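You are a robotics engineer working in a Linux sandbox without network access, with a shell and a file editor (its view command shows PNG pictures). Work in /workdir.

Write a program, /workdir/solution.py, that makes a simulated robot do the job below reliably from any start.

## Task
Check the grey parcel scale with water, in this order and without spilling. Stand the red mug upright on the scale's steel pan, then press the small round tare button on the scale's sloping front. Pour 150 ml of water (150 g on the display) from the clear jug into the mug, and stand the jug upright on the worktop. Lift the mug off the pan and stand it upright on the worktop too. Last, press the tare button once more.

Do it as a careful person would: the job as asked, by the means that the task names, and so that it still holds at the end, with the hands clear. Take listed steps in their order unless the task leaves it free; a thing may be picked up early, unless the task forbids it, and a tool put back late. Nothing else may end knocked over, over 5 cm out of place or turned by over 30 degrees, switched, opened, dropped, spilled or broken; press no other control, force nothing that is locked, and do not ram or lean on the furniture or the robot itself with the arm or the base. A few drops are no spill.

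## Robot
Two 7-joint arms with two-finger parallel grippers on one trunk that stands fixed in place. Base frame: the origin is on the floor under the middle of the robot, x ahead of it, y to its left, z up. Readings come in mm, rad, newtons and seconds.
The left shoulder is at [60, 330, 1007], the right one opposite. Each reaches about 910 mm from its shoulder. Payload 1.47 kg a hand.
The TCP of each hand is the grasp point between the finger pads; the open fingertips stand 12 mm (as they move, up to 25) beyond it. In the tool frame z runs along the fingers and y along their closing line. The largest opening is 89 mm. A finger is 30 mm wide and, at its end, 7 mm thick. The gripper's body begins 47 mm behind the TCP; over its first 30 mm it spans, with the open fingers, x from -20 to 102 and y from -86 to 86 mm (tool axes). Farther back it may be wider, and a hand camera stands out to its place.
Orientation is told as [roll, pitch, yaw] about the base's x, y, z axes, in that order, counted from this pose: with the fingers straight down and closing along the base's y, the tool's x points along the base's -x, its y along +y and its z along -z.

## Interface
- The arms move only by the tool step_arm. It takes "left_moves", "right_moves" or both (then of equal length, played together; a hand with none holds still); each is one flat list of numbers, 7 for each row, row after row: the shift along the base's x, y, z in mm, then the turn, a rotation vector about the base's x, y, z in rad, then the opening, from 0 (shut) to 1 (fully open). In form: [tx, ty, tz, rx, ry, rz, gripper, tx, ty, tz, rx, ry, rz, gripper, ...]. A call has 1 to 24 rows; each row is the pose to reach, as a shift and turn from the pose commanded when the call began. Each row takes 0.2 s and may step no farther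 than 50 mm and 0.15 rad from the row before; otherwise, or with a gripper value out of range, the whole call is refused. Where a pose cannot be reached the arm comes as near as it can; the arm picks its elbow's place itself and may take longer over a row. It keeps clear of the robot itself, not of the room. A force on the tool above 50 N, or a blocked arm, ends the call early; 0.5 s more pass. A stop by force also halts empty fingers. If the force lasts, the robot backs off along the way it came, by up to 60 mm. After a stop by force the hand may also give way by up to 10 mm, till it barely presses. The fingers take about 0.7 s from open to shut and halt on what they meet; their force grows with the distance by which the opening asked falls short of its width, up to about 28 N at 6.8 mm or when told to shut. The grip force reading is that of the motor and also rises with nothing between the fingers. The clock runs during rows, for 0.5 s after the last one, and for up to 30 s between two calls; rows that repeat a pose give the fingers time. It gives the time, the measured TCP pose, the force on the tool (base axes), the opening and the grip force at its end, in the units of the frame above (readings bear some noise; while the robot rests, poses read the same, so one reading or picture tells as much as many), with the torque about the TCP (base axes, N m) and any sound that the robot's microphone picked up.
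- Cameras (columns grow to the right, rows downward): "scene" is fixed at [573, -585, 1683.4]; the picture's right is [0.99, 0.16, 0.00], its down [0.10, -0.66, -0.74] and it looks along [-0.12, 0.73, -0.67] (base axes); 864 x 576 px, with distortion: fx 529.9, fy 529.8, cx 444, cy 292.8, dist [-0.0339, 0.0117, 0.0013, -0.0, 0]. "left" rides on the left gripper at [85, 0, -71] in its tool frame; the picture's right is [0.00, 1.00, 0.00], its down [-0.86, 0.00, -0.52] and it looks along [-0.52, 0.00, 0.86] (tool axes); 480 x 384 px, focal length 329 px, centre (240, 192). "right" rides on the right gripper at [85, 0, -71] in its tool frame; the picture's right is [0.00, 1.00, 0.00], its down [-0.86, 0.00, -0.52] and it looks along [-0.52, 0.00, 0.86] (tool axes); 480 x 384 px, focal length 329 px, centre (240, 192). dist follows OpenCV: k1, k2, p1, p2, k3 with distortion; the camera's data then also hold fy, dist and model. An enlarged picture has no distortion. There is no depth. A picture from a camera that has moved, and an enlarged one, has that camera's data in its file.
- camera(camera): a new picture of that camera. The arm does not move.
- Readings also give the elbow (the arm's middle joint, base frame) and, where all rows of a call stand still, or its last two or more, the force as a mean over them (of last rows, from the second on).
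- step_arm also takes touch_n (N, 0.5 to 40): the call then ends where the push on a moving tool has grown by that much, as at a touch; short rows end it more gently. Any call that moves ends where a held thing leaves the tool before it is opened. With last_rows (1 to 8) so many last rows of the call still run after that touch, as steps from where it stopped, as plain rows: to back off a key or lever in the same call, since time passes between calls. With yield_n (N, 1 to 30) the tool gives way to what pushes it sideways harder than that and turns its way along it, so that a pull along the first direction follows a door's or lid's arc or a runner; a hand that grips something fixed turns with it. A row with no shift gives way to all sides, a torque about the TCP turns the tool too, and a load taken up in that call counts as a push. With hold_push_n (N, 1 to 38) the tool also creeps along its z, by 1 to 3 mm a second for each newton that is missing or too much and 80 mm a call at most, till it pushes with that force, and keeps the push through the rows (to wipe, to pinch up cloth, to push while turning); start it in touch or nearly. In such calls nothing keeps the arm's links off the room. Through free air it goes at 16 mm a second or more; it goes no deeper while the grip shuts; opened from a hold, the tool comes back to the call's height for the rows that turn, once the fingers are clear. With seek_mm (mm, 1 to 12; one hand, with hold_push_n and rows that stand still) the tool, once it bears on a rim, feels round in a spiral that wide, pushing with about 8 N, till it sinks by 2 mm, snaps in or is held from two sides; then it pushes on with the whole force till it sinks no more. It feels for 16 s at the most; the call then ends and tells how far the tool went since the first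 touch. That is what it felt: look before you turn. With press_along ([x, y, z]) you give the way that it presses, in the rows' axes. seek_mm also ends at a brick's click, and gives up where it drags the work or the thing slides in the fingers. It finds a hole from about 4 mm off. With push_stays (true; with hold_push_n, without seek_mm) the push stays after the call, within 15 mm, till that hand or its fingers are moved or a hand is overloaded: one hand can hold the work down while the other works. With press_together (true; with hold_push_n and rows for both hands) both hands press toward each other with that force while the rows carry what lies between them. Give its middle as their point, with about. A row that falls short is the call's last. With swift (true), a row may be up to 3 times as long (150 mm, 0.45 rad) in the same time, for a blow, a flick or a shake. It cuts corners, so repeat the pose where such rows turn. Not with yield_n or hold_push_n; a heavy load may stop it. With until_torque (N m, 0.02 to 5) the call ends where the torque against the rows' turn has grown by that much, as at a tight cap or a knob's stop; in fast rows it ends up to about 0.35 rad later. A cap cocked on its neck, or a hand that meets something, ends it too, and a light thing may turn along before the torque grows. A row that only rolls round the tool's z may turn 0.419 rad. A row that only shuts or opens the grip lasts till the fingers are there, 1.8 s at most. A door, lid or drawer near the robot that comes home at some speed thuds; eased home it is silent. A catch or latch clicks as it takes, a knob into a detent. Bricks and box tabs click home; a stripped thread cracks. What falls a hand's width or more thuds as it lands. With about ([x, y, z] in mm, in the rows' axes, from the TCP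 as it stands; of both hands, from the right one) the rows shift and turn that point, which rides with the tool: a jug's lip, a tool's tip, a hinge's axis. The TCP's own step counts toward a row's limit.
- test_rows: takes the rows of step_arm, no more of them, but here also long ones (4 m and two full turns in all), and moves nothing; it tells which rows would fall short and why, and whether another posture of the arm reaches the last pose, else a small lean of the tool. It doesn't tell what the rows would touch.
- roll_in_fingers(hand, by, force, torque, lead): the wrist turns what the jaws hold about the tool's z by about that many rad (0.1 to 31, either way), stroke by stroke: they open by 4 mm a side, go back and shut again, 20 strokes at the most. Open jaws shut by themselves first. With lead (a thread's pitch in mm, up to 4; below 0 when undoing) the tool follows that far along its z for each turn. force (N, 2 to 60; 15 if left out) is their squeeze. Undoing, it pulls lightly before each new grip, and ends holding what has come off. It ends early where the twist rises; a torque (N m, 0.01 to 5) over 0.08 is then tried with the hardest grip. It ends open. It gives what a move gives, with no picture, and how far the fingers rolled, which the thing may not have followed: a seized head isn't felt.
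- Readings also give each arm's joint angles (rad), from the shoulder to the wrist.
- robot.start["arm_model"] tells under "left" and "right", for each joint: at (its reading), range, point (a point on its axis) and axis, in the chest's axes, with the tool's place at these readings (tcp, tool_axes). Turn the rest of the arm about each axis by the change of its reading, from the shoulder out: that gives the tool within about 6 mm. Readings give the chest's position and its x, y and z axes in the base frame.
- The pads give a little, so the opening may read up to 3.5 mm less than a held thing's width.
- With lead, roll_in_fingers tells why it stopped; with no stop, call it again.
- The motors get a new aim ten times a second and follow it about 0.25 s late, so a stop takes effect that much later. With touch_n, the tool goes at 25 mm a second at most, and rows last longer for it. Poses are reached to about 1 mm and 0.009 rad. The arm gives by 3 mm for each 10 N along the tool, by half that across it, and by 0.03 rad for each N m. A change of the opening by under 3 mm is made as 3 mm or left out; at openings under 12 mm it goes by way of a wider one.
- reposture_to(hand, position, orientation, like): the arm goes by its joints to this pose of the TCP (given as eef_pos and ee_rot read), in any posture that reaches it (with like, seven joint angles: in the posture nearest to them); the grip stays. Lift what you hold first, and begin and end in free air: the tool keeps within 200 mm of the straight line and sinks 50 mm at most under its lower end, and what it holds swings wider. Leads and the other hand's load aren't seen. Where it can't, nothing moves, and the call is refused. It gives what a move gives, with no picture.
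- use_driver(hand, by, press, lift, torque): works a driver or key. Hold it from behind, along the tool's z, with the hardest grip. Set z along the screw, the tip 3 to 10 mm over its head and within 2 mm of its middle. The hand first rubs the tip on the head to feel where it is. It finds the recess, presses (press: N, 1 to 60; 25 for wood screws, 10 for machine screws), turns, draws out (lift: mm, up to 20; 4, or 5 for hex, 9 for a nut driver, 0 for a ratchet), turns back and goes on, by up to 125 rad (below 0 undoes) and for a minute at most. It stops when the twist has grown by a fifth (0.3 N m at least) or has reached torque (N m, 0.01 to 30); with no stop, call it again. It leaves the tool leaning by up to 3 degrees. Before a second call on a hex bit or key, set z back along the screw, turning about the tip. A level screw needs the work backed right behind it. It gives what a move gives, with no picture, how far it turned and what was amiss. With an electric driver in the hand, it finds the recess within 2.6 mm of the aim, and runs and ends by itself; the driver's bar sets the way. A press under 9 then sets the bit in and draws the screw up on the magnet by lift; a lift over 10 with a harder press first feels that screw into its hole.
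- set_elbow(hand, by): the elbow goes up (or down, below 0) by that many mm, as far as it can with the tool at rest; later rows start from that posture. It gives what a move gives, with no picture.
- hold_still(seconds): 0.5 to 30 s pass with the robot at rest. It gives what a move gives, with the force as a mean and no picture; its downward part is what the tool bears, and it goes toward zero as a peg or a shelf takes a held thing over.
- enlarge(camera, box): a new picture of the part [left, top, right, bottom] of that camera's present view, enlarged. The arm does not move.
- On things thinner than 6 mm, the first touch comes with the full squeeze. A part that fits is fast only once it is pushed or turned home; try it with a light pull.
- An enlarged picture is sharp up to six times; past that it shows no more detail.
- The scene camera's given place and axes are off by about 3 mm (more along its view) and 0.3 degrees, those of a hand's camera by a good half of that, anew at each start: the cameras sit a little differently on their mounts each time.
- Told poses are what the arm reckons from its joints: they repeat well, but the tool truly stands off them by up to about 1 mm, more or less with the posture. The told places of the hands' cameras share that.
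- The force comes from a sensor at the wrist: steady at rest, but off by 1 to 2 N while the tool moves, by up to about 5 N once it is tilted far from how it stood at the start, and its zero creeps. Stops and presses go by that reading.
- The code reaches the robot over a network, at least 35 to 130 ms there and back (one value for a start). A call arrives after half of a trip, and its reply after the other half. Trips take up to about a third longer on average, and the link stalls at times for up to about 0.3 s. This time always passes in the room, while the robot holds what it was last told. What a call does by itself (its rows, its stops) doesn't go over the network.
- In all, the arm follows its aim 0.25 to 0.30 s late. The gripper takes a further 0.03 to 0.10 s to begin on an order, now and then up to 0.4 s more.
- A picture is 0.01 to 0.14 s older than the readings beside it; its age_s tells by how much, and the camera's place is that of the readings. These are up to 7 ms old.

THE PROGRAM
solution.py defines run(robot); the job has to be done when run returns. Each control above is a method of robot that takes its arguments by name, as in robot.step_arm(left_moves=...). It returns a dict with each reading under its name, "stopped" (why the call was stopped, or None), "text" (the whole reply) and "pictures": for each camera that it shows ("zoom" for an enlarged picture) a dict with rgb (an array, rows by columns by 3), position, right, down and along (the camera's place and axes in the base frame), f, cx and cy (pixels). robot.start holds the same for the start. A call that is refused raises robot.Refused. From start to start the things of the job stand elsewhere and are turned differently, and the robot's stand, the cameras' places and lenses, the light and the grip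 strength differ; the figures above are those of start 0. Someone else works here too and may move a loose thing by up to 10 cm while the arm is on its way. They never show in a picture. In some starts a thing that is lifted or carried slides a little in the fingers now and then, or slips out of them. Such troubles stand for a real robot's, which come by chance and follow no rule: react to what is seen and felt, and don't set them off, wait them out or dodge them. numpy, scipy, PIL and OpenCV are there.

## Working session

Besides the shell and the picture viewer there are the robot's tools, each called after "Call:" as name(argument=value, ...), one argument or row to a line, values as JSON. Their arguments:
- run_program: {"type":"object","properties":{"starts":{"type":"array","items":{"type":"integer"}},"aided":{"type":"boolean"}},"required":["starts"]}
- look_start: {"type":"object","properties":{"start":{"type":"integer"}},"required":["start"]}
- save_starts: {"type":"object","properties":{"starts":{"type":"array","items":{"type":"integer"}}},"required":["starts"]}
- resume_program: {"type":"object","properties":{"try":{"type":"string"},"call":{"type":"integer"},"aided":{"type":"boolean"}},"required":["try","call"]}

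Start 0 reads:
time: 0.0
left_eef_pos: [312.9, 235.6, 1215.8]
left_ee_rot: [0.0, 0.0, 0.0]
left_contact_force: [0.0, 0.0, 0.0]
left_wrist_torque: [0.0, 0.0, 0.0]
left_gripper_width: 88.9
left_finger_force: 0.0
left_joint angles: [1.185, -0.654, -0.424, 1.796, -0.272, 1.944, -2.402]
left_elbow: [27.1, 468.0, 1269.1]
right_eef_pos: [384.3, -72.7, 1216.0]
right_ee_rot: [0.0, 0.0, 0.002]
right_contact_force: [0.0, 0.0, 0.0]
right_wrist_torque: [0.0, 0.0, 0.0]
right_gripper_width: 88.9
right_finger_force: 0.1
right_joint angles: [0.597, -0.094, 0.068, 1.415, 0.005, 1.819, -2.477]
right_elbow: [77.9, -313.0, 1303.9]
chest position: [0.1, 0.1, 1007.0]
chest axes: [[1.0, -0.0002, 0.0], [0.0002, 1.0, 0.0], [0.0, 0.0, 1.0]]
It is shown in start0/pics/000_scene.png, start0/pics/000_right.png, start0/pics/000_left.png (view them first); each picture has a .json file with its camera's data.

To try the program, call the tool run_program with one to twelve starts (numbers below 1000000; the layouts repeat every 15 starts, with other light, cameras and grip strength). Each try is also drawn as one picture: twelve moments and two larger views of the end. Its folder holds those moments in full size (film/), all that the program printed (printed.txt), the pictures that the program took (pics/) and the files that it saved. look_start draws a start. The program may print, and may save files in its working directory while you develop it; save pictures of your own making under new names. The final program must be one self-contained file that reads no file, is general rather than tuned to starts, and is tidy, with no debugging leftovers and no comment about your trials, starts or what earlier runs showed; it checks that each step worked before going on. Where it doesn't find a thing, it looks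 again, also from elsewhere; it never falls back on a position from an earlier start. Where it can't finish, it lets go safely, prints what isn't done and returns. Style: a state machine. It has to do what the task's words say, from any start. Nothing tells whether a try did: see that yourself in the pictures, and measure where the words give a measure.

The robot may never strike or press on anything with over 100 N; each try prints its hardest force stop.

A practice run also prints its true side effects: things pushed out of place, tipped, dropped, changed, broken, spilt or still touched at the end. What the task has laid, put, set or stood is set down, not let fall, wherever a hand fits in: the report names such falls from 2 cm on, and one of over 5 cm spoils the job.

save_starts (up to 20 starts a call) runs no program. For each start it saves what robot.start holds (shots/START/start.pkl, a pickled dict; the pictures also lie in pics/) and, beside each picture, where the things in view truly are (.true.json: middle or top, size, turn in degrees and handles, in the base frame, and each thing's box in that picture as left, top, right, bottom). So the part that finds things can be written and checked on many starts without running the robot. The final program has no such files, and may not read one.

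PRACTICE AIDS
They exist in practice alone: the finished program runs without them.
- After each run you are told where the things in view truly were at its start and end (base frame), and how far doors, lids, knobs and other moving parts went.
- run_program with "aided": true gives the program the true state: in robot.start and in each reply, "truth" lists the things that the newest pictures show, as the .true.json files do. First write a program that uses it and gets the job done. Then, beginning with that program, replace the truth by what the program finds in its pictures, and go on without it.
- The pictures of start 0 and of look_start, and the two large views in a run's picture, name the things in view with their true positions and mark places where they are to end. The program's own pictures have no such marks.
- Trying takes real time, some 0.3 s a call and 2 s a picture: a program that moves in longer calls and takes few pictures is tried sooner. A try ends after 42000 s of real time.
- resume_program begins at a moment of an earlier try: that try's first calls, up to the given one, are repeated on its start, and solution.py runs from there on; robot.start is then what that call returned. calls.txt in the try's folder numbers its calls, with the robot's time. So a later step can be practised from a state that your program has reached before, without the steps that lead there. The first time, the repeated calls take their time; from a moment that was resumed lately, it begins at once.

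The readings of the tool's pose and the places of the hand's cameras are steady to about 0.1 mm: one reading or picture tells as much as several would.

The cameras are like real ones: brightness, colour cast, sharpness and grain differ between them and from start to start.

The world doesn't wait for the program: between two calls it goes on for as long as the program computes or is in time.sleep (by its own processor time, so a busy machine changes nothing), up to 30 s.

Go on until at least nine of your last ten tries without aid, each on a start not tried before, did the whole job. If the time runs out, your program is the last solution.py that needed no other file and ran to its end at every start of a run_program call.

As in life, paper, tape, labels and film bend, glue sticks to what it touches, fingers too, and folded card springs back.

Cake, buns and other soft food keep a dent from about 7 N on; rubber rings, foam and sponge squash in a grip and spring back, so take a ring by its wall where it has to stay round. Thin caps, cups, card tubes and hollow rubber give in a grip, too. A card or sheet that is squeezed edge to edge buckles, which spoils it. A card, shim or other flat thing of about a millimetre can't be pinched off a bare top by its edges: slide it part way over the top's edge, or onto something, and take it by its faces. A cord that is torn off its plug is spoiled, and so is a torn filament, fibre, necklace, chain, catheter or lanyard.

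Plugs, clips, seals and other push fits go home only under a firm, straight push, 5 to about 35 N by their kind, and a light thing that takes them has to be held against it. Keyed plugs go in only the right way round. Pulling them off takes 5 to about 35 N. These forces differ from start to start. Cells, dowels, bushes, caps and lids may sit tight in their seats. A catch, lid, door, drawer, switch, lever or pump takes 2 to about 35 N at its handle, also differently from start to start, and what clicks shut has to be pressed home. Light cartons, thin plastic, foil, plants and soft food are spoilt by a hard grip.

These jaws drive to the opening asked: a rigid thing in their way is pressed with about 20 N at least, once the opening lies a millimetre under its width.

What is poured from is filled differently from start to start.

```bash
cd /workdir; ls -laR . | head -50; cat start0/pics/*.json; nproc; python3 -c "import cv2, scipy, numpy; print(cv2.__version__, scipy.__version__, numpy.__version__)"
```

```text
.:
total 16
drwxr-xr-x  4 agent agent 4096 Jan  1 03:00 .
drwxr-xr-x 22 root  root  4096 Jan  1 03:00 ..
drwxr-xr-x  2 agent agent 4096 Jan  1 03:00 pics
drwxr-xr-x  3 agent agent 4096 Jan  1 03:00 start0

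./pics:
total 8
drwxr-xr-x 2 agent agent 4096 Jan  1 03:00 .
drwxr-xr-x 4 agent agent 4096 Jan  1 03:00 ..

./start0:
total 12
drwxr-xr-x 3 agent agent 4096 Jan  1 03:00 .
drwxr-xr-x 4 agent agent 4096 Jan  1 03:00 ..
drwxr-xr-x 2 agent agent 4096 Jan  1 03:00 pics

./start0/pics:
total 1232
drwxr-xr-x 2 agent agent   4096 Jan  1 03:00 .
drwxr-xr-x 3 agent agent   4096 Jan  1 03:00 ..
-rw-r--r-- 1 agent agent    193 Jan  1  1970 000_left.json
-rw-r--r-- 1 agent agent 246697 Jan  1  1970 000_left.png
-rw-r--r-- 1 agent agent    193 Jan  1  1970 000_right.json
-rw-r--r-- 1 agent agent 231684 Jan  1  1970 000_right.png
-rw-r--r-- 1 agent agent    272 Jan  1  1970 000_scene.json
-rw-r--r-- 1 agent agent 754982 Jan  1  1970 000_scene.png
{"position": [228.2, 235.4, 1286.1], "right": [-0.0002, 1.0, 0.0011], "down": [0.8562, -0.0004, 0.5167], "along": [0.5167, 0.001, -0.8562], "f": 329.1, "cx": 240.0, "cy": 192.0, "age_s": 0.028}{"position": [299.6, -72.1, 1286.9], "right": [-0.0009, 1.0, 0.0004], "down": [0.8557, 0.0005, 0.5175], "along": [0.5175, 0.0008, -0.8557], "f": 329.1, "cx": 240.0, "cy": 192.0, "age_s": 0.047}{"position": [573.0, -585.0, 1683.4], "right": [0.9878, 0.1558, 0.0], "down": [0.1048, -0.6647, -0.7397], "along": [-0.1152, 0.7307, -0.6729], "f": 529.9, "cx": 444.0, "cy": 292.8, "fy": 529.8, "dist": [-0.0339, 0.0117, 0.0013, -0.0, 0], "model": "radial", "age_s": 0.075}2
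4.12.0 1.16.1 2.3.5
```

View /workdir/start0/pics/000_scene.png

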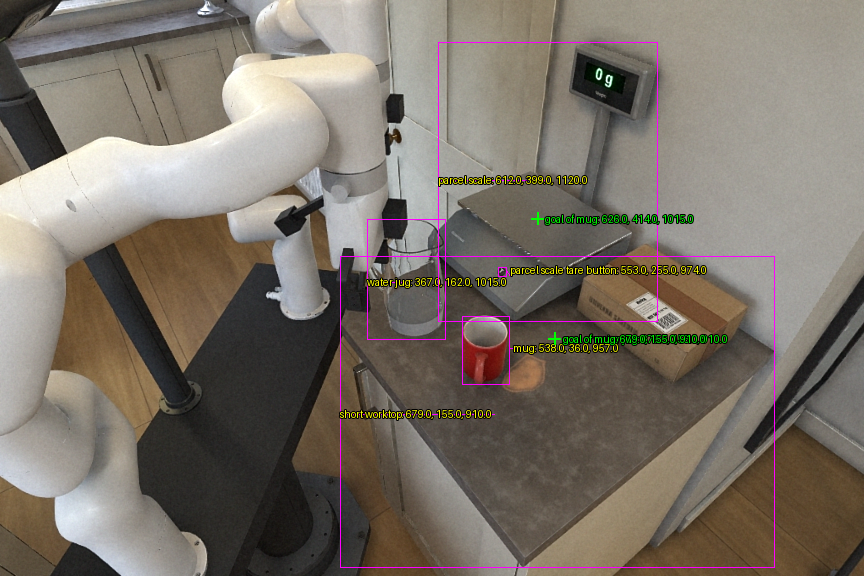

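View /workdir/start0/pics/000_right.png

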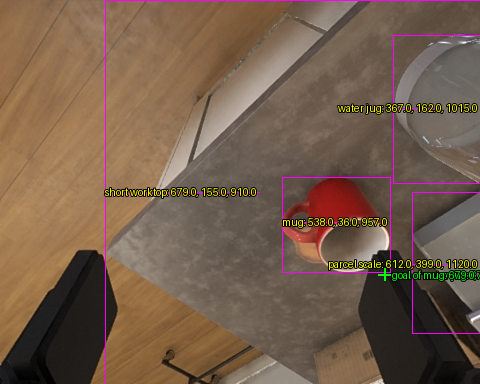

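View /workdir/start0/pics/000_left.png

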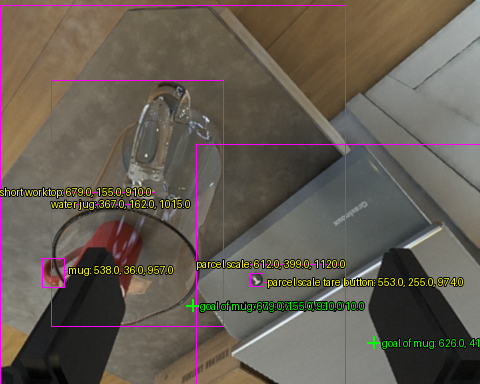

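Call:
save_starts(
  starts=[0,1,2,3,4,5,6,7,8,9,10,11,12,13,14],
)

```text
shots/0: start.pkl, pics/000_scene.true.json, pics/000_right.true.json, pics/000_left.true.json
shots/1: start.pkl, pics/000_scene.true.json, pics/000_right.true.json, pics/000_left.true.json
shots/2: start.pkl, pics/000_scene.true.json, pics/000_right.true.json, pics/000_left.true.json
shots/3: start.pkl, pics/000_scene.true.json, pics/000_right.true.json, pics/000_left.true.json
shots/4: start.pkl, pics/000_scene.true.json, pics/000_right.true.json, pics/000_left.true.json
shots/5: start.pkl, pics/000_scene.true.json, pics/000_right.true.json, pics/000_left.true.json
shots/6: start.pkl, pics/000_scene.true.json, pics/000_right.true.json, pics/000_left.true.json
shots/7: start.pkl, pics/000_scene.true.json, pics/000_right.true.json, pics/000_left.true.json
shots/8: start.pkl, pics/000_scene.true.json, pics/000_right.true.json, pics/000_left.true.json
shots/9: start.pkl, pics/000_scene.true.json, pics/000_right.true.json, pics/000_left.true.json
shots/10: start.pkl, pics/000_scene.true.json, pics/000_right.true.json, pics/000_left.true.json
shots/11: start.pkl, pics/000_scene.true.json, pics/000_right.true.json, pics/000_left.true.json
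shots/12: start.pkl, pics/000_scene.true.json, pics/000_right.true.json, pics/000_left.true.json
shots/13: start.pkl, pics/000_scene.true.json, pics/000_right.true.json, pics/000_left.true.json
shots/14: start.pkl, pics/000_scene.true.json, pics/000_right.true.json, pics/000_left.true.json
```

```bash
cd /workdir; ls shots/0 shots/0/pics; cat shots/0/pics/000_scene.true.json; echo; python3 -c "
import pickle
d=pickle.load(open('shots/0/start.pkl','rb'))
for k,v in d.items():
    if k=='pictures':
        for c,p in v.items(): print(c,{a:(b if a!='rgb' else b.shape) for a,b in p.items()})
    else: print(k,':',v)
"
```

```text
shots/0:
pics
start.pkl

shots/0/pics:
000_left.json
000_left.png
000_left.true.json
000_right.json
000_right.png
000_right.true.json
000_scene.json
000_scene.png
000_scene.true.json
{"time_s": 0.0, "things": [{"name": "mug", "centre": [538.0, 36.0, 957.0], "size": [116.0, 78.0, 95.0], "yaw": -92.0, "tilt": 0, "foot_top_z": [910.0, 1005.0], "handles": [[537.0, -18.0, 965.0]], "box": [462, 316, 509, 384]}, {"name": "parcel scale pan", "top": [626.0, 414.0, 1015.0], "size": [296.0, 220.0], "yaw": -45.0}, {"name": "parcel scale tare button", "centre": [553.0, 255.0, 974.0], "handles": [[552.0, 255.0, 976.0]], "moves": "slides", "axis": [0.36, 0.36, -0.86], "now": -0.0, "shut_open": [0.0, 2.0], "box": [498, 267, 506, 276]}, {"name": "water jug", "centre": [367.0, 162.0, 1015.0], "size": [175.0, 119.0, 210.0], "yaw": 165.0, "tilt": 0, "foot_top_z": [910.0, 1120.0], "handles": [[289.0, 182.0, 1044.0]], "box": [367, 219, 445, 339]}, {"name": "short worktop", "top": [679.0, 155.0, 910.0], "size": [560.0, 480.0], "yaw": 45.0, "box": [340, 256, 774, 567]}, {"name": "parcel scale", "centre": [612.0, 399.0, 1120.0], "size": [320.0, 360.0, 420.0], "yaw": -45.0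, "tilt": 0, "foot_top_z": [910.0, 1330.0], "box": [438, 42, 657, 321]}]}
stopped : None
text : time: 0.0
left_eef_pos: [312.9, 235.6, 1215.8]
left_ee_rot: [0.0, 0.0, 0.0]
left_contact_force: [0.0, 0.0, 0.0]
left_wrist_torque: [0.0, 0.0, 0.0]
left_gripper_width: 88.9
left_finger_force: 0.0
left_joint angles: [1.185, -0.654, -0.424, 1.796, -0.272, 1.944, -2.402]
left_elbow: [27.1, 468.0, 1269.1]
right_eef_pos: [384.3, -72.7, 1216.0]
right_ee_rot: [0.0, 0.0, 0.002]
right_contact_force: [0.0, 0.0, 0.0]
right_wrist_torque: [0.0, 0.0, 0.0]
right_gripper_width: 88.9
right_finger_force: 0.1
right_joint angles: [0.597, -0.094, 0.068, 1.415, 0.005, 1.819, -2.477]
right_elbow: [77.9, -313.0, 1303.9]
chest position: [0.1, 0.1, 1007.0]
chest axes: [[1.0, -0.0002, 0.0], [0.0002, 1.0, 0.0], [0.0, 0.0, 1.0]]
time : 0.0
left_eef_pos : [312.9, 235.6, 1215.8]
left_ee_rot : [0.0, 0.0, 0.0]
left_contact_force : [0.0, 0.0, 0.0]
left_wrist_torque : [0.0, 0.0, 0.0]
left_gripper_width : 88.9
left_finger_force : 0.0
left_joint angles : [1.185, -0.654, -0.424, 1.796, -0.272, 1.944, -2.402]
left_elbow : [27.1, 468.0, 1269.1]
right_eef_pos : [384.3, -72.7, 1216.0]
right_ee_rot : [0.0, 0.0, 0.002]
right_contact_force : [0.0, 0.0, 0.0]
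right_wrist_torque : [0.0, 0.0, 0.0]
right_gripper_width : 88.9
right_finger_force : 0.1
right_joint angles : [0.597, -0.094, 0.068, 1.415, 0.005, 1.819, -2.477]
right_elbow : [77.9, -313.0, 1303.9]
chest position : [0.1, 0.1, 1007.0]
chest axes : [[1.0, -0.0002, 0.0], [0.0002, 1.0, 0.0], [0.0, 0.0, 1.0]]
scene {'position': array([ 573. , -585. , 1683.4]), 'right': array([0.9878, 0.1558, 0.    ]), 'down': array([ 0.1048, -0.6647, -0.7397]), 'along': array([-0.1152,  0.7307, -0.6729]), 'f': 529.9, 'cx': 444.0, 'cy': 292.8, 'fy': 529.8, 'dist': array([-0.0339,  0.0117,  0.0013, -0.    ,  0.    ]), 'model': 'radial', 'age_s': 0.075, 'rgb': (576, 864, 3)}
right {'position': array([ 299.6,  -72.1, 1286.9]), 'right': array([-9.e-04,  1.e+00,  4.e-04]), 'down': array([8.557e-01, 5.000e-04, 5.175e-01]), 'along': array([ 5.175e-01,  8.000e-04, -8.557e-01]), 'f': 329.1, 'cx': 240.0, 'cy': 192.0, 'age_s': 0.047, 'rgb': (384, 480, 3)}
left {'position': array([ 228.2,  235.4, 1286.1]), 'right': array([-2.0e-04,  1.0e+00,  1.1e-03]), 'down': array([ 8.562e-01, -4.000e-04,  5.167e-01]), 'along': array([ 0.5167,  0.001 , -0.8562]), 'f': 329.1, 'cx': 240.0, 'cy': 192.0, 'age_s': 0.028, 'rgb': (384, 480, 3)}
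arm_model : {'left': {'at': [1.1849, -0.65467, -0.42359, 1.79559, -0.27245, 1.94412, -2.40122], 'range': [[-3.05433, 3.05433], [-2.02458, 2.05949], [-3.05433, 3.05433], [-0.05236, 3.15905], [-3.05433, 3.05433], [-1.65806, 3.10669], [-3.05433, 3.05433]], 'point': [[60.0, 330.0, 0.0], [60.0, 330.0, 0.0], [-7.1, 495.3, 232.4], [27.1, 468.2, 261.6], [256.6, 286.8, 455.8], [256.6, 286.8, 455.8], [312.7, 235.6, 358.8]], 'axis': [[0.0, 0.0, -1.0], [0.9265, 0.3763, 0.0], [0.2291, -0.5641, -0.7933], [0.7219, 0.6452, -0.2503], [-0.6877, 0.6281, -0.3642], [0.6743, 0.7384, 0.0003], [0.0002, -0.0005, 1.0]], 'slides': [False, False, False, False, False, False, False], 'tcp': [312.7, 235.7, 209.0], 'tool_axes': [[-1.0, -0.0003, 0.0002], [-0.0003, 1.0, 0.0005], [-0.0002, 0.0005, -1.0]]}, 'right': {'at': [0.59638, -0.09372, 0.06789, 1.41616, 0.00593, 1.81846, -2.47732], 'range': [[-3.05433, 3.05433], [-2.02458, 2.05949], [-3.05433, 3.05433], [-0.05236, 3.15905], [-3.05433, 3.05433], [-1.65806, 3.10669], [-3.05433, 3.05433]], 'point': [[60.0, -330.0, 0.0], [60.0, -330.0, 0.0], [37.3, -345.4, 291.7], [78.5, -313.2, 296.6], [324.3, -119.5, 455.9], [324.3, -119.5, 455.9], [384.2, -72.6, 358.9]], 'axis': [[0.0, 0.0, 1.0], [-0.5616, 0.8274, 0.0], [-0.0774, -0.0526, 0.9956], [-0.6162, 0.7876, -0.0064], [0.7625, 0.5986, 0.2457], [-0.6174, 0.7867, -0.0006], [0.0008, -0.0001, -1.0]], 'slides': [False, False, False, False, False, False, False], 'tcp': [384.3, -72.6, 209.1], 'tool_axes': [[-1.0, -0.0012, -0.0008], [-0.0012, 1.0, -0.0001], [0.0008, -0.0001, -1.0]]}}
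```

```bash
cd /workdir; mkdir -p w; cat > w/mont.py <<'E'
import sys,cv2,numpy as np
def mont(files,out,cols=2,scale=1.0):
    ims=[cv2.imread(f) if isinstance(f,str) else f for f in files]
    h=max(i.shape[0] for i in ims);w=max(i.shape[1] for i in ims)
    rows=(len(ims)+cols-1)//cols
    M=np.zeros((rows*h,cols*w,3),np.uint8)
    for k,i in enumerate(ims):
        M[(k//cols)*h:(k//cols)*h+i.shape[0],(k%cols)*w:(k%cols)*w+i.shape[1]]=i
    if scale!=1: M=cv2.resize(M,None,fx=scale,fy=scale,interpolation=cv2.INTER_AREA if scale<1 else cv2.INTER_CUBIC)
    cv2.imwrite(out,M)
if __name__=='__main__':
    mont(sys.argv[4:],sys.argv[1],int(sys.argv[2]),float(sys.argv[3]))
E
python3 w/mont.py w/a.png 2 1 shots/{1,2,3,4}/pics/000_scene.png
python3 w/mont.py w/b.png 3 0.75 shots/{5,6,7,8,9,10,11,12,13,14}/pics/000_scene.png
python3 - <<'E'
import json,pickle
for s in range(15):
    d=pickle.load(open(f'shots/{s}/start.pkl','rb'))
    T={}
    for c in ['left','right','scene']:
        for t in json.load(open(f'shots/{s}/pics/000_{c}.true.json'))['things']: T[t['name']]=t
    print('---',s,'L',d['left_eef_pos'],'R',d['right_eef_pos'],'cam',d['pictures']['scene']['position'],'chest',d['chest position'], d['pictures']['scene']['f'])
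    for n in sorted(T):
        t=T[n]; print('   ',n,t.get('centre',t.get('top')),t.get('size'),t.get('yaw'),t.get('handles'),t.get('axis',''))
E
```

```text
--- 0 L [312.9, 235.6, 1215.8] R [384.3, -72.7, 1216.0] cam [ 573.  -585.  1683.4] chest [0.1, 0.1, 1007.0] 529.9
    mug [538.0, 36.0, 957.0] [116.0, 78.0, 95.0] -92.0 [[537.0, -18.0, 965.0]] 
    parcel scale [612.0, 399.0, 1120.0] [320.0, 360.0, 420.0] -45.0 None 
    parcel scale pan [626.0, 414.0, 1015.0] [296.0, 220.0] -45.0 None 
    parcel scale tare button [553.0, 255.0, 974.0] None None [[552.0, 255.0, 976.0]] [0.36, 0.36, -0.86]
    short worktop [679.0, 155.0, 910.0] [560.0, 480.0] 45.0 None 
    water jug [367.0, 162.0, 1015.0] [175.0, 119.0, 210.0] 165.0 [[289.0, 182.0, 1044.0]] 
--- 1 L [267.7, 177.2, 1298.6] R [308.1, -88.8, 1268.3] cam [ 524.8 -572.7 1764.7] chest [-0.0, 0.0, 1007.0] 565.6
    mug [619.0, 4.0, 957.0] [116.0, 78.0, 95.0] 57.0 [[649.0, 48.0, 965.0]] 
    parcel scale pan [699.0, 341.0, 1015.0] [296.0, 220.0] -45.0 None 
    parcel scale tare button [625.0, 183.0, 974.0] None None [[625.0, 182.0, 976.0]] [0.36, 0.36, -0.86]
    water jug [442.0, 13.0, 1015.0] [175.0, 119.0, 210.0] 41.0 [[503.0, 65.0, 1044.0]] 
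--- 2 L [357.6, 160.4, 1249.1] R [376.2, -109.4, 1239.1] cam [1314.  -598.4 1945.1] chest [-0.2, 0.1, 1006.9] 764.1
    mug [667.0, -90.0, 957.0] [116.0, 78.0, 95.0] -95.0 [[663.0, -143.0, 965.0]] 
    parcel scale pan [750.0, 290.0, 1015.0] [296.0, 220.0] -45.0 None 
    parcel scale tare button [676.0, 132.0, 974.0] None None [[676.0, 131.0, 976.0]] [0.36, 0.36, -0.86]
    short worktop [750.0, 85.0, 910.0] [560.0, 480.0] 45.0 None 
    water jug [484.0, 95.0, 1015.0] [175.0, 119.0, 210.0] -162.0 [[408.0, 70.0, 1044.0]] 
--- 3 L [350.2, 174.7, 1244.7] R [383.4, -81.1, 1215.9] cam [ 668.8 -582.6 1720.1] chest [-0.2, -0.1, 1007.0] 540.4
    mug [624.0, -55.0, 957.0] [116.0, 78.0, 95.0] -170.0 [[572.0, -64.0, 965.0]] 
    parcel scale pan [732.0, 307.0, 1015.0] [296.0, 220.0] -45.0 None 
    parcel scale tare button [659.0, 149.0, 974.0] None None [[658.0, 149.0, 976.0]] [0.36, 0.36, -0.86]
    water jug [508.0, 59.0, 1015.0] [175.0, 119.0, 210.0] 54.0 [[555.0, 124.0, 1044.0]] 
--- 4 L [249.3, 201.4, 1320.1] R [317.3, -45.7, 1215.2] cam [ 882.4 -383.1 1863.4] chest [-0.1, 0.1, 1007.0] 541.1
    mug [530.0, -22.0, 957.0] [116.0, 78.0, 95.0] -146.0 [[486.0, -52.0, 965.0]] 
    parcel scale pan [618.0, 351.0, 1009.0] [296.0, 220.0] -45.0 None 
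    parcel scale tare button [546.0, 192.0, 971.0] None None [[546.0, 191.0, 972.0]] [0.39, 0.33, -0.86]
    short worktop [679.0, 85.0, 910.0] [560.0, 480.0] 45.0 None 
    water jug [347.0, 102.0, 1015.0] [175.0, 119.0, 210.0] 164.0 [[269.0, 124.0, 1044.0]] 
--- 5 L [337.0, 199.5, 1248.4] R [371.5, -125.1, 1215.7] cam [ 612.8 -620.6 1772.9] chest [0.1, -0.1, 1006.9] 648.1
    mug [583.0, -47.0, 957.0] [116.0, 78.0, 95.0] 14.0 [[635.0, -34.0, 965.0]] 
    parcel scale pan [872.0, 158.0, 1015.0] [296.0, 220.0] -90.0 None 
    parcel scale tare button [708.0, 98.0, 974.0] None None [[708.0, 98.0, 976.0]] [0.51, 0.0, -0.86]
    short worktop [740.0, -20.0, 910.0] [560.0, 480.0] 0.0 None 
    water jug [560.0, 205.0, 1015.0] [175.0, 119.0, 210.0] 113.0 [[529.0, 279.0, 1044.0]] 
--- 6 L [309.2, 240.4, 1251.2] R [376.3, -108.5, 1216.2] cam [1115.9  -52.7 1880.3] chest [0.0, -0.1, 1007.1] 681.6
    mug [579.0, 23.0, 957.0] [116.0, 78.0, 95.0] 152.0 [[531.0, 48.0, 965.0]] 
    parcel scale pan [718.0, 322.0, 1015.0] [296.0, 220.0] -45.0 None 
    parcel scale tare button [645.0, 164.0, 974.0] None None [[644.0, 163.0, 976.0]] [0.36, 0.36, -0.86]
    short worktop [714.0, 120.0, 910.0] [560.0, 480.0] 45.0 None 
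    water jug [402.0, 116.0, 1015.0] [175.0, 119.0, 210.0] 5.0 [[482.0, 124.0, 1044.0]] 
--- 7 L [233.3, 220.1, 1341.4] R [320.2, -16.7, 1215.8] cam [ 866.5 -583.3 1612.3] chest [-0.0, -0.1, 1007.1] 543.7
    mug [486.0, 33.0, 957.0] [116.0, 78.0, 95.0] 145.0 [[442.0, 63.0, 965.0]] 
    parcel scale pan [589.0, 380.0, 1015.0] [296.0, 220.0] -45.0 None 
    parcel scale tare button [516.0, 222.0, 974.0] None None [[515.0, 221.0, 976.0]] [0.36, 0.36, -0.86]
    short worktop [643.0, 120.0, 910.0] [560.0, 480.0] 45.0 None 
    water jug [332.0, 168.0, 1015.0] [175.0, 119.0, 210.0] 163.0 [[255.0, 192.0, 1044.0]] 
--- 8 L [349.6, 176.9, 1265.4] R [368.3, -134.8, 1246.0] cam [ 500.1 -542.8 1847.5] chest [-0.2, -0.0, 1006.9] 535.7
    mug [590.0, -65.0, 957.0] [116.0, 78.0, 95.0] -154.0 [[542.0, -89.0, 965.0]] 
    parcel scale [661.0, 279.0, 1120.0] [320.0, 360.0, 420.0] -45.0 None 
    parcel scale pan [675.0, 293.0, 1015.0] [296.0, 220.0] -45.0 None 
    parcel scale tare button [602.0, 135.0, 974.0] None None [[602.0, 135.0, 976.0]] [0.36, 0.36, -0.86]
    short worktop [714.0, 49.0, 910.0] [560.0, 480.0] 45.0 None 
    water jug [399.0, -8.0, 1015.0] [175.0, 119.0, 210.0] 112.0 [[369.0, 66.0, 1044.0]] 
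--- 9 L [295.8, 123.5, 1302.9] R [282.7, -150.9, 1312.2] cam [ 718.  -802.  2139.7] chest [0.1, 0.1, 1007.0] 764.1
    mug [335.0, -79.0, 957.0] [116.0, 78.0, 95.0] -153.0 [[287.0, -103.0, 965.0]] 
    parcel scale pan [685.0, 91.0, 1015.0] [296.0, 220.0] -90.0 None 
    parcel scale tare button [521.0, 31.0, 974.0] None None [[521.0, 31.0, 976.0]] [0.51, 0.0, -0.86]
    short worktop [540.0, -120.0, 910.0] [560.0, 480.0] 0.0 None 
    water jug [314.0, 101.0, 1015.0] [175.0, 119.0, 210.0] 22.0 [[389.0, 131.0, 1044.0]] 
--- 10 L [293.9, 127.1, 1277.0] R [365.3, -142.5, 1216.2] cam [ 709.4 -683.5 2161.5] chest [-0.0, -0.0, 1006.9] 764.1
    mug [602.0, -80.0, 957.0] [116.0, 78.0, 95.0] -99.0 [[594.0, -133.0, 965.0]] 
    parcel scale pan [684.0, 285.0, 1015.0] [296.0, 220.0] -45.0 None 
    parcel scale tare button [611.0, 127.0, 974.0] None None [[610.0, 126.0, 976.0]] [0.36, 0.36, -0.86]
    short worktop [679.0, 85.0, 910.0] [560.0, 480.0] 45.0 None 
    water jug [388.0, 18.0, 1015.0] [175.0, 119.0, 210.0] 102.0 [[371.0, 96.0, 1044.0]] 
--- 11 L [368.9, 130.5, 1216.5] R [359.0, -158.2, 1237.8] cam [ 657.3  559.4 1845.7] chest [-0.1, -0.2, 1006.9] 648.8
    mug [398.0, -80.0, 957.0] [116.0, 78.0, 95.0] 0.0 [[452.0, -80.0, 965.0]] 
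    parcel scale [695.0, 108.0, 1120.0] [320.0, 360.0, 420.0] -90.0 None 
    parcel scale pan [715.0, 108.0, 1015.0] [296.0, 220.0] -90.0 None 
    parcel scale tare button [551.0, 48.0, 974.0] None None [[551.0, 48.0, 976.0]] [0.51, 0.0, -0.86]
    short worktop [590.0, -70.0, 910.0] [560.0, 480.0] 0.0 None 
    water jug [333.0, 139.0, 1015.0] [175.0, 119.0, 210.0] -148.0 [[264.0, 97.0, 1044.0]] 
--- 12 L [344.8, 186.9, 1250.2] R [290.7, -134.4, 1281.5] cam [ 584.6 -520.6 1803.6] chest [-0.1, 0.1, 1006.9] 516.7
    mug [609.0, -90.0, 957.0] [116.0, 78.0, 95.0] 109.0 [[591.0, -39.0, 965.0]] 
    parcel scale pan [730.0, 239.0, 1015.0] [296.0, 220.0] -45.0 None 
    parcel scale tare button [657.0, 81.0, 974.0] None None [[656.0, 80.0, 976.0]] [0.36, 0.36, -0.86]
    water jug [412.0, 97.0, 1015.0] [175.0, 119.0, 210.0] -132.0 [[358.0, 38.0, 1044.0]] 
--- 13 L [291.9, 133.6, 1281.4] R [373.8, -115.5, 1240.8] cam [ 550.3 -499.7 1821.2] chest [0.1, 0.0, 1006.9] 533.6
    mug [585.0, -65.0, 957.0] [116.0, 78.0, 95.0] 45.0 [[623.0, -27.0, 965.0]] 
    parcel scale pan [677.0, 292.0, 1015.0] [296.0, 220.0] -45.0 None 
    parcel scale tare button [604.0, 134.0, 974.0] None None [[603.0, 133.0, 976.0]] [0.36, 0.36, -0.86]
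    short worktop [679.0, 85.0, 910.0] [560.0, 480.0] 45.0 None 
    water jug [446.0, 39.0, 1015.0] [175.0, 119.0, 210.0] 111.0 [[418.0, 114.0, 1044.0]] 
--- 14 L [346.6, 182.3, 1272.1] R [380.3, -92.4, 1215.9] cam [1405.8 -220.  2039.4] chest [-0.1, 0.0, 1007.0] 764.1
    mug [620.0, -80.0, 957.0] [116.0, 78.0, 95.0] 67.0 [[640.0, -31.0, 965.0]] 
    parcel scale pan [694.0, 275.0, 1015.0] [296.0, 220.0] -45.0 None 
    parcel scale tare button [620.0, 117.0, 974.0] None None [[620.0, 116.0, 976.0]] [0.36, 0.36, -0.86]
    short worktop [679.0, 85.0, 910.0] [560.0, 480.0] 45.0 None 
    water jug [484.0, 35.0, 1015.0] [175.0, 119.0, 210.0] 140.0 [[422.0, 87.0, 1044.0]] 
```

View /workdir/w/a.png

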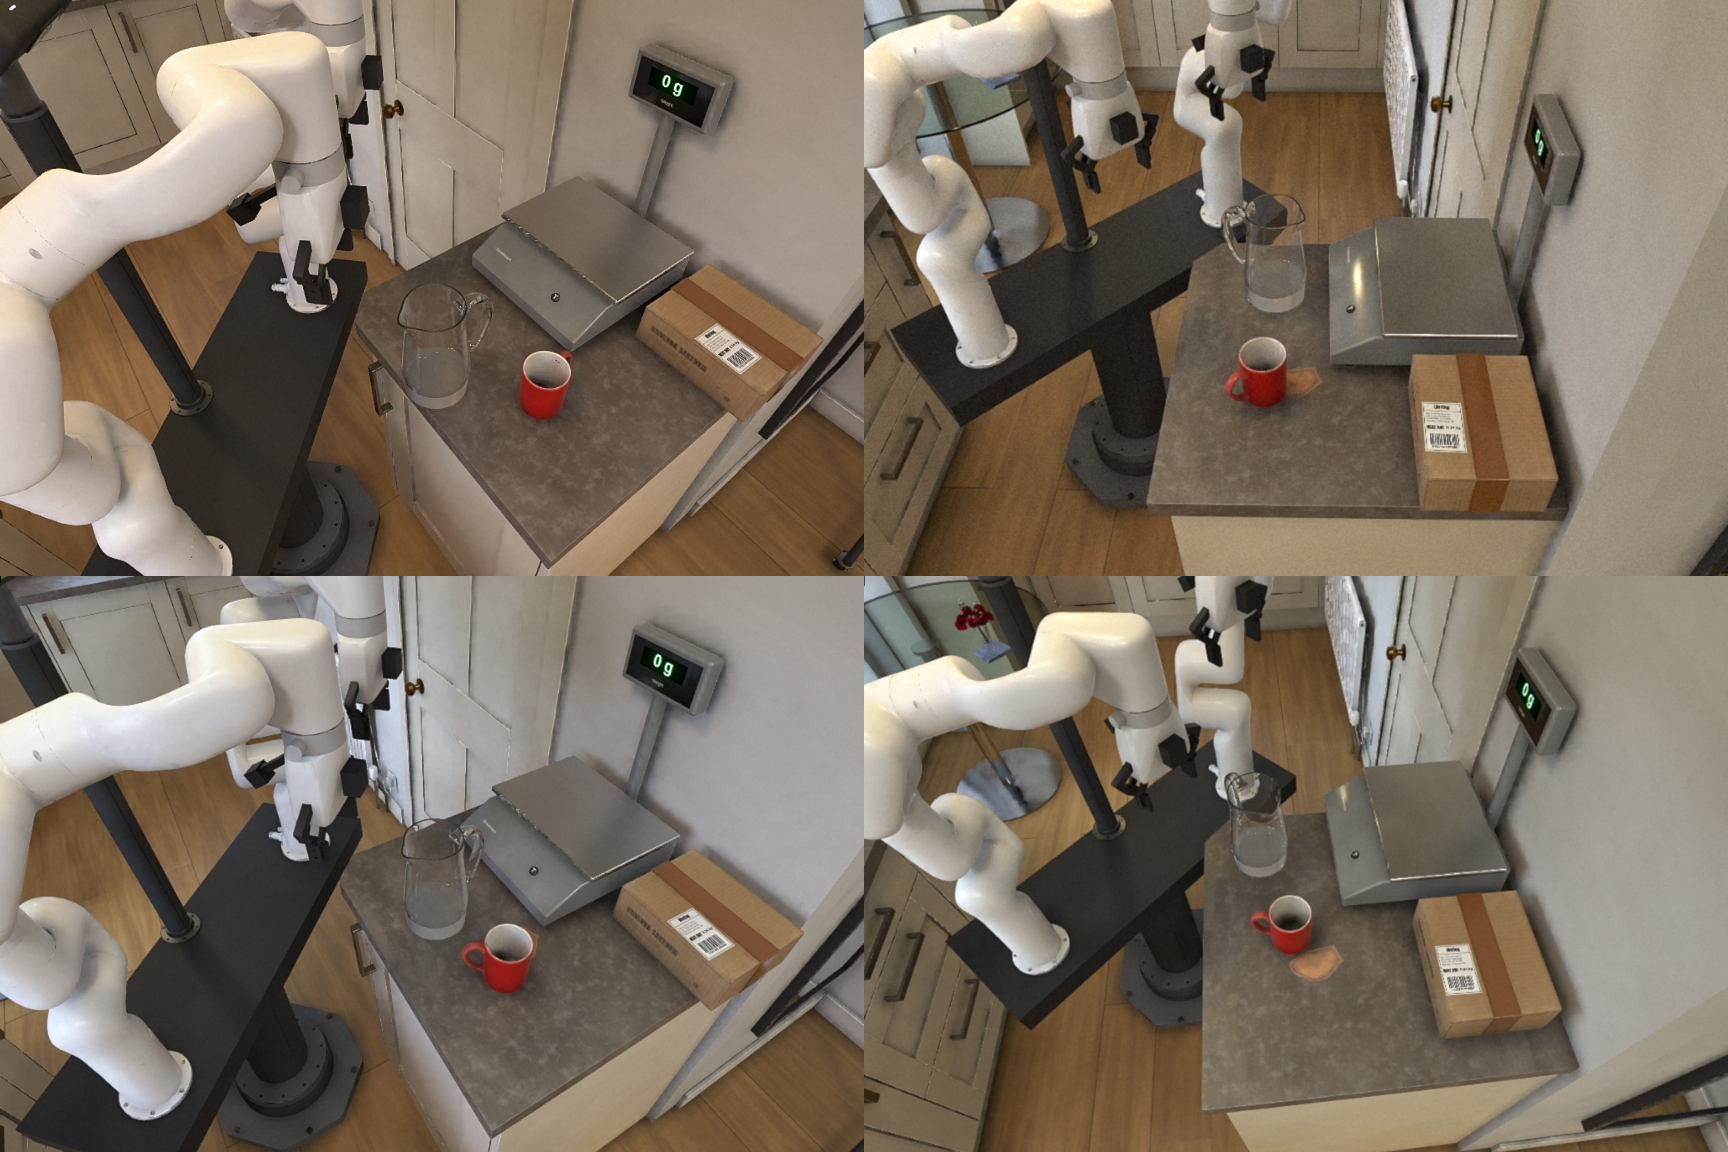

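View /workdir/w/b.png

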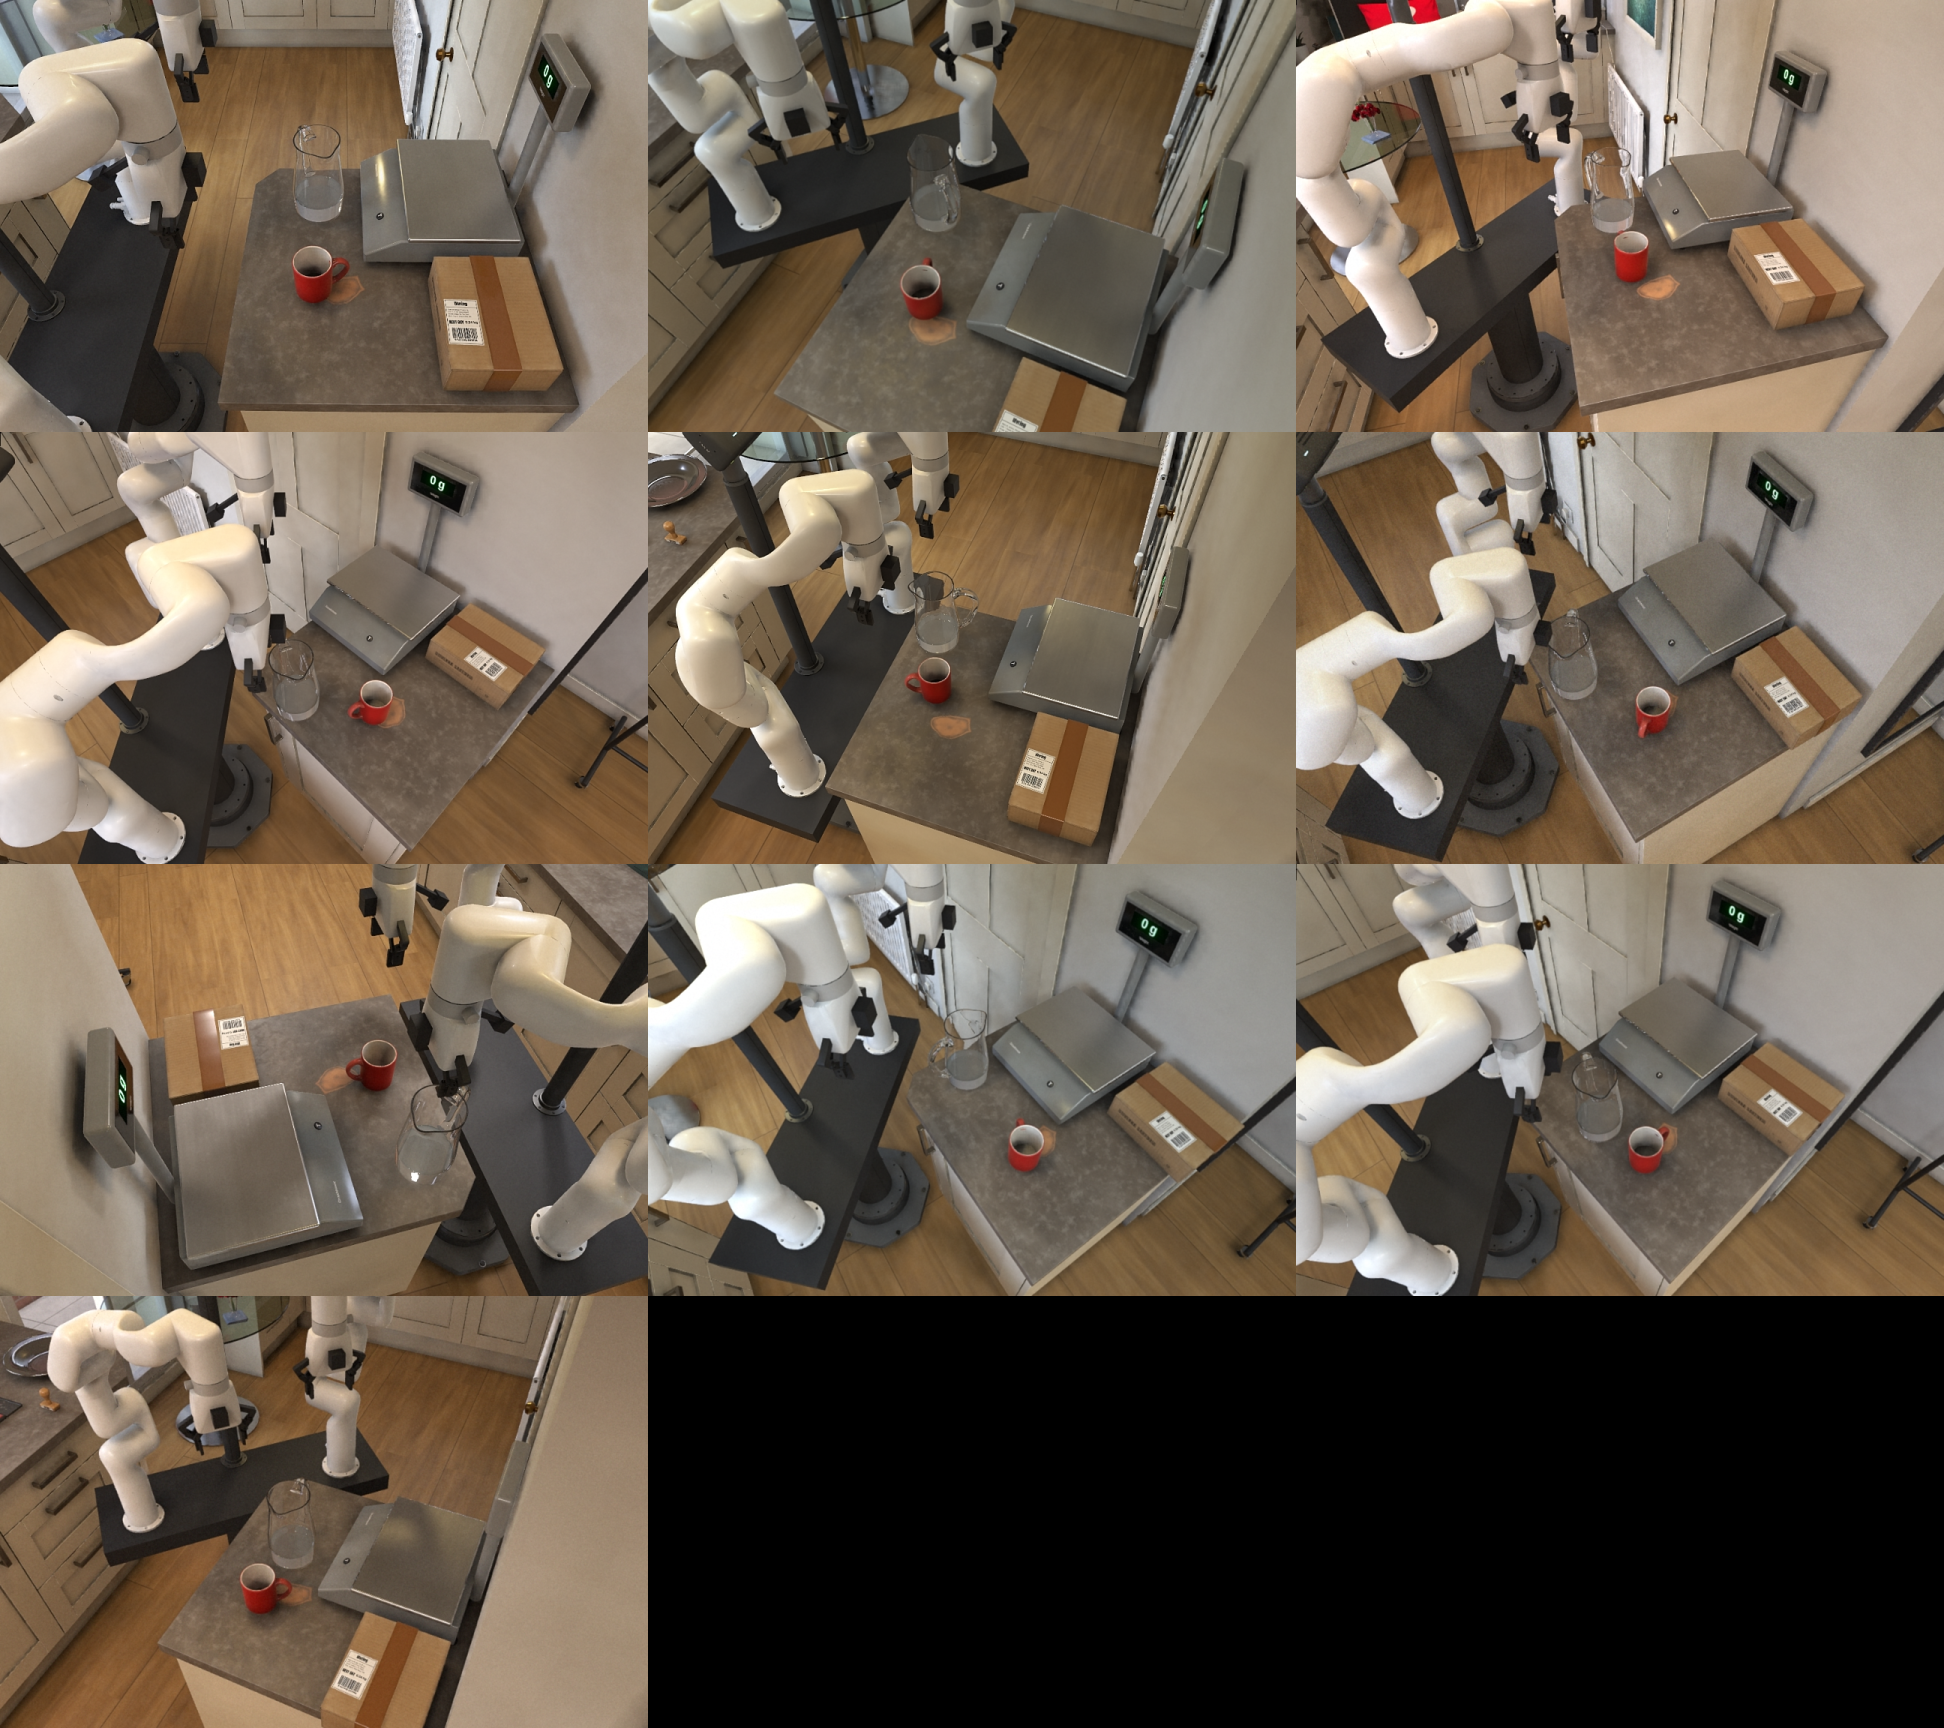

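```bash
cd /workdir; cat > w/lib0.py <<'E'
import numpy as np, cv2, pickle, time
from scipy.spatial.transform import Rotation as Rot
R0=np.diag([-1.,1.,-1.])
def rpy2R(r): return Rot.from_euler('xyz',r).as_matrix()@R0
def R2rpy(R): return Rot.from_matrix(R@R0).as_euler('xyz')
def unit(v): v=np.asarray(v,float); return v/np.linalg.norm(v)
def frame(z,x):
    z=unit(z); x=np.asarray(x,float); x=unit(x-z*(x@z)); return np.column_stack([x,np.cross(z,x),z])
def project(c,P):
    P=np.atleast_2d(P)-np.asarray(c['position']); z=P@np.asarray(c['along']); x=P@np.asarray(c['right'])/z; y=P@np.asarray(c['down'])/z
    if c.get('dist') is not None:
        k1,k2,p1,p2,k3=c['dist']; r2=x*x+y*y; g=1+k1*r2+k2*r2**2+k3*r2**3
        x,y=x*g+2*p1*x*y+p2*(r2+2*x*x), y*g+p1*(r2+2*y*y)+2*p2*x*y
    return np.column_stack([c['f']*x+c['cx'],c.get('fy',c['f'])*y+c['cy']])
def save(name,p):
    pickle.dump(p,open(name+'.pkl','wb'))
def truth(r): return {t['name']:t for t in r.get('truth',[])}
E
cat w/lib0.py > solution.py; cat >> solution.py <<'E'
def run(robot):
    s=robot.start; T=truth(s); print(s.get('truth'))
    c=s['pictures']['scene']
    for n,half in (('water jug',140),('mug',80)):
        P=np.array(T[n]['centre']); uv=project(c,P)[0]; h=c['f']*half/np.linalg.norm(P-c['position'])
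        r=robot.enlarge(camera='scene',box=[int(uv[0]-h),int(uv[1]-h),int(uv[0]+h),int(uv[1]+h)])
        z=r['pictures']['zoom']; print(n,{k:(v if k!='rgb' else v.shape) for k,v in z.items()}); print(r['text']); print(list(r.keys()))
        save(n.replace(' ','_'),dict(z,truth=T))
E
```

```text
(no output)
```

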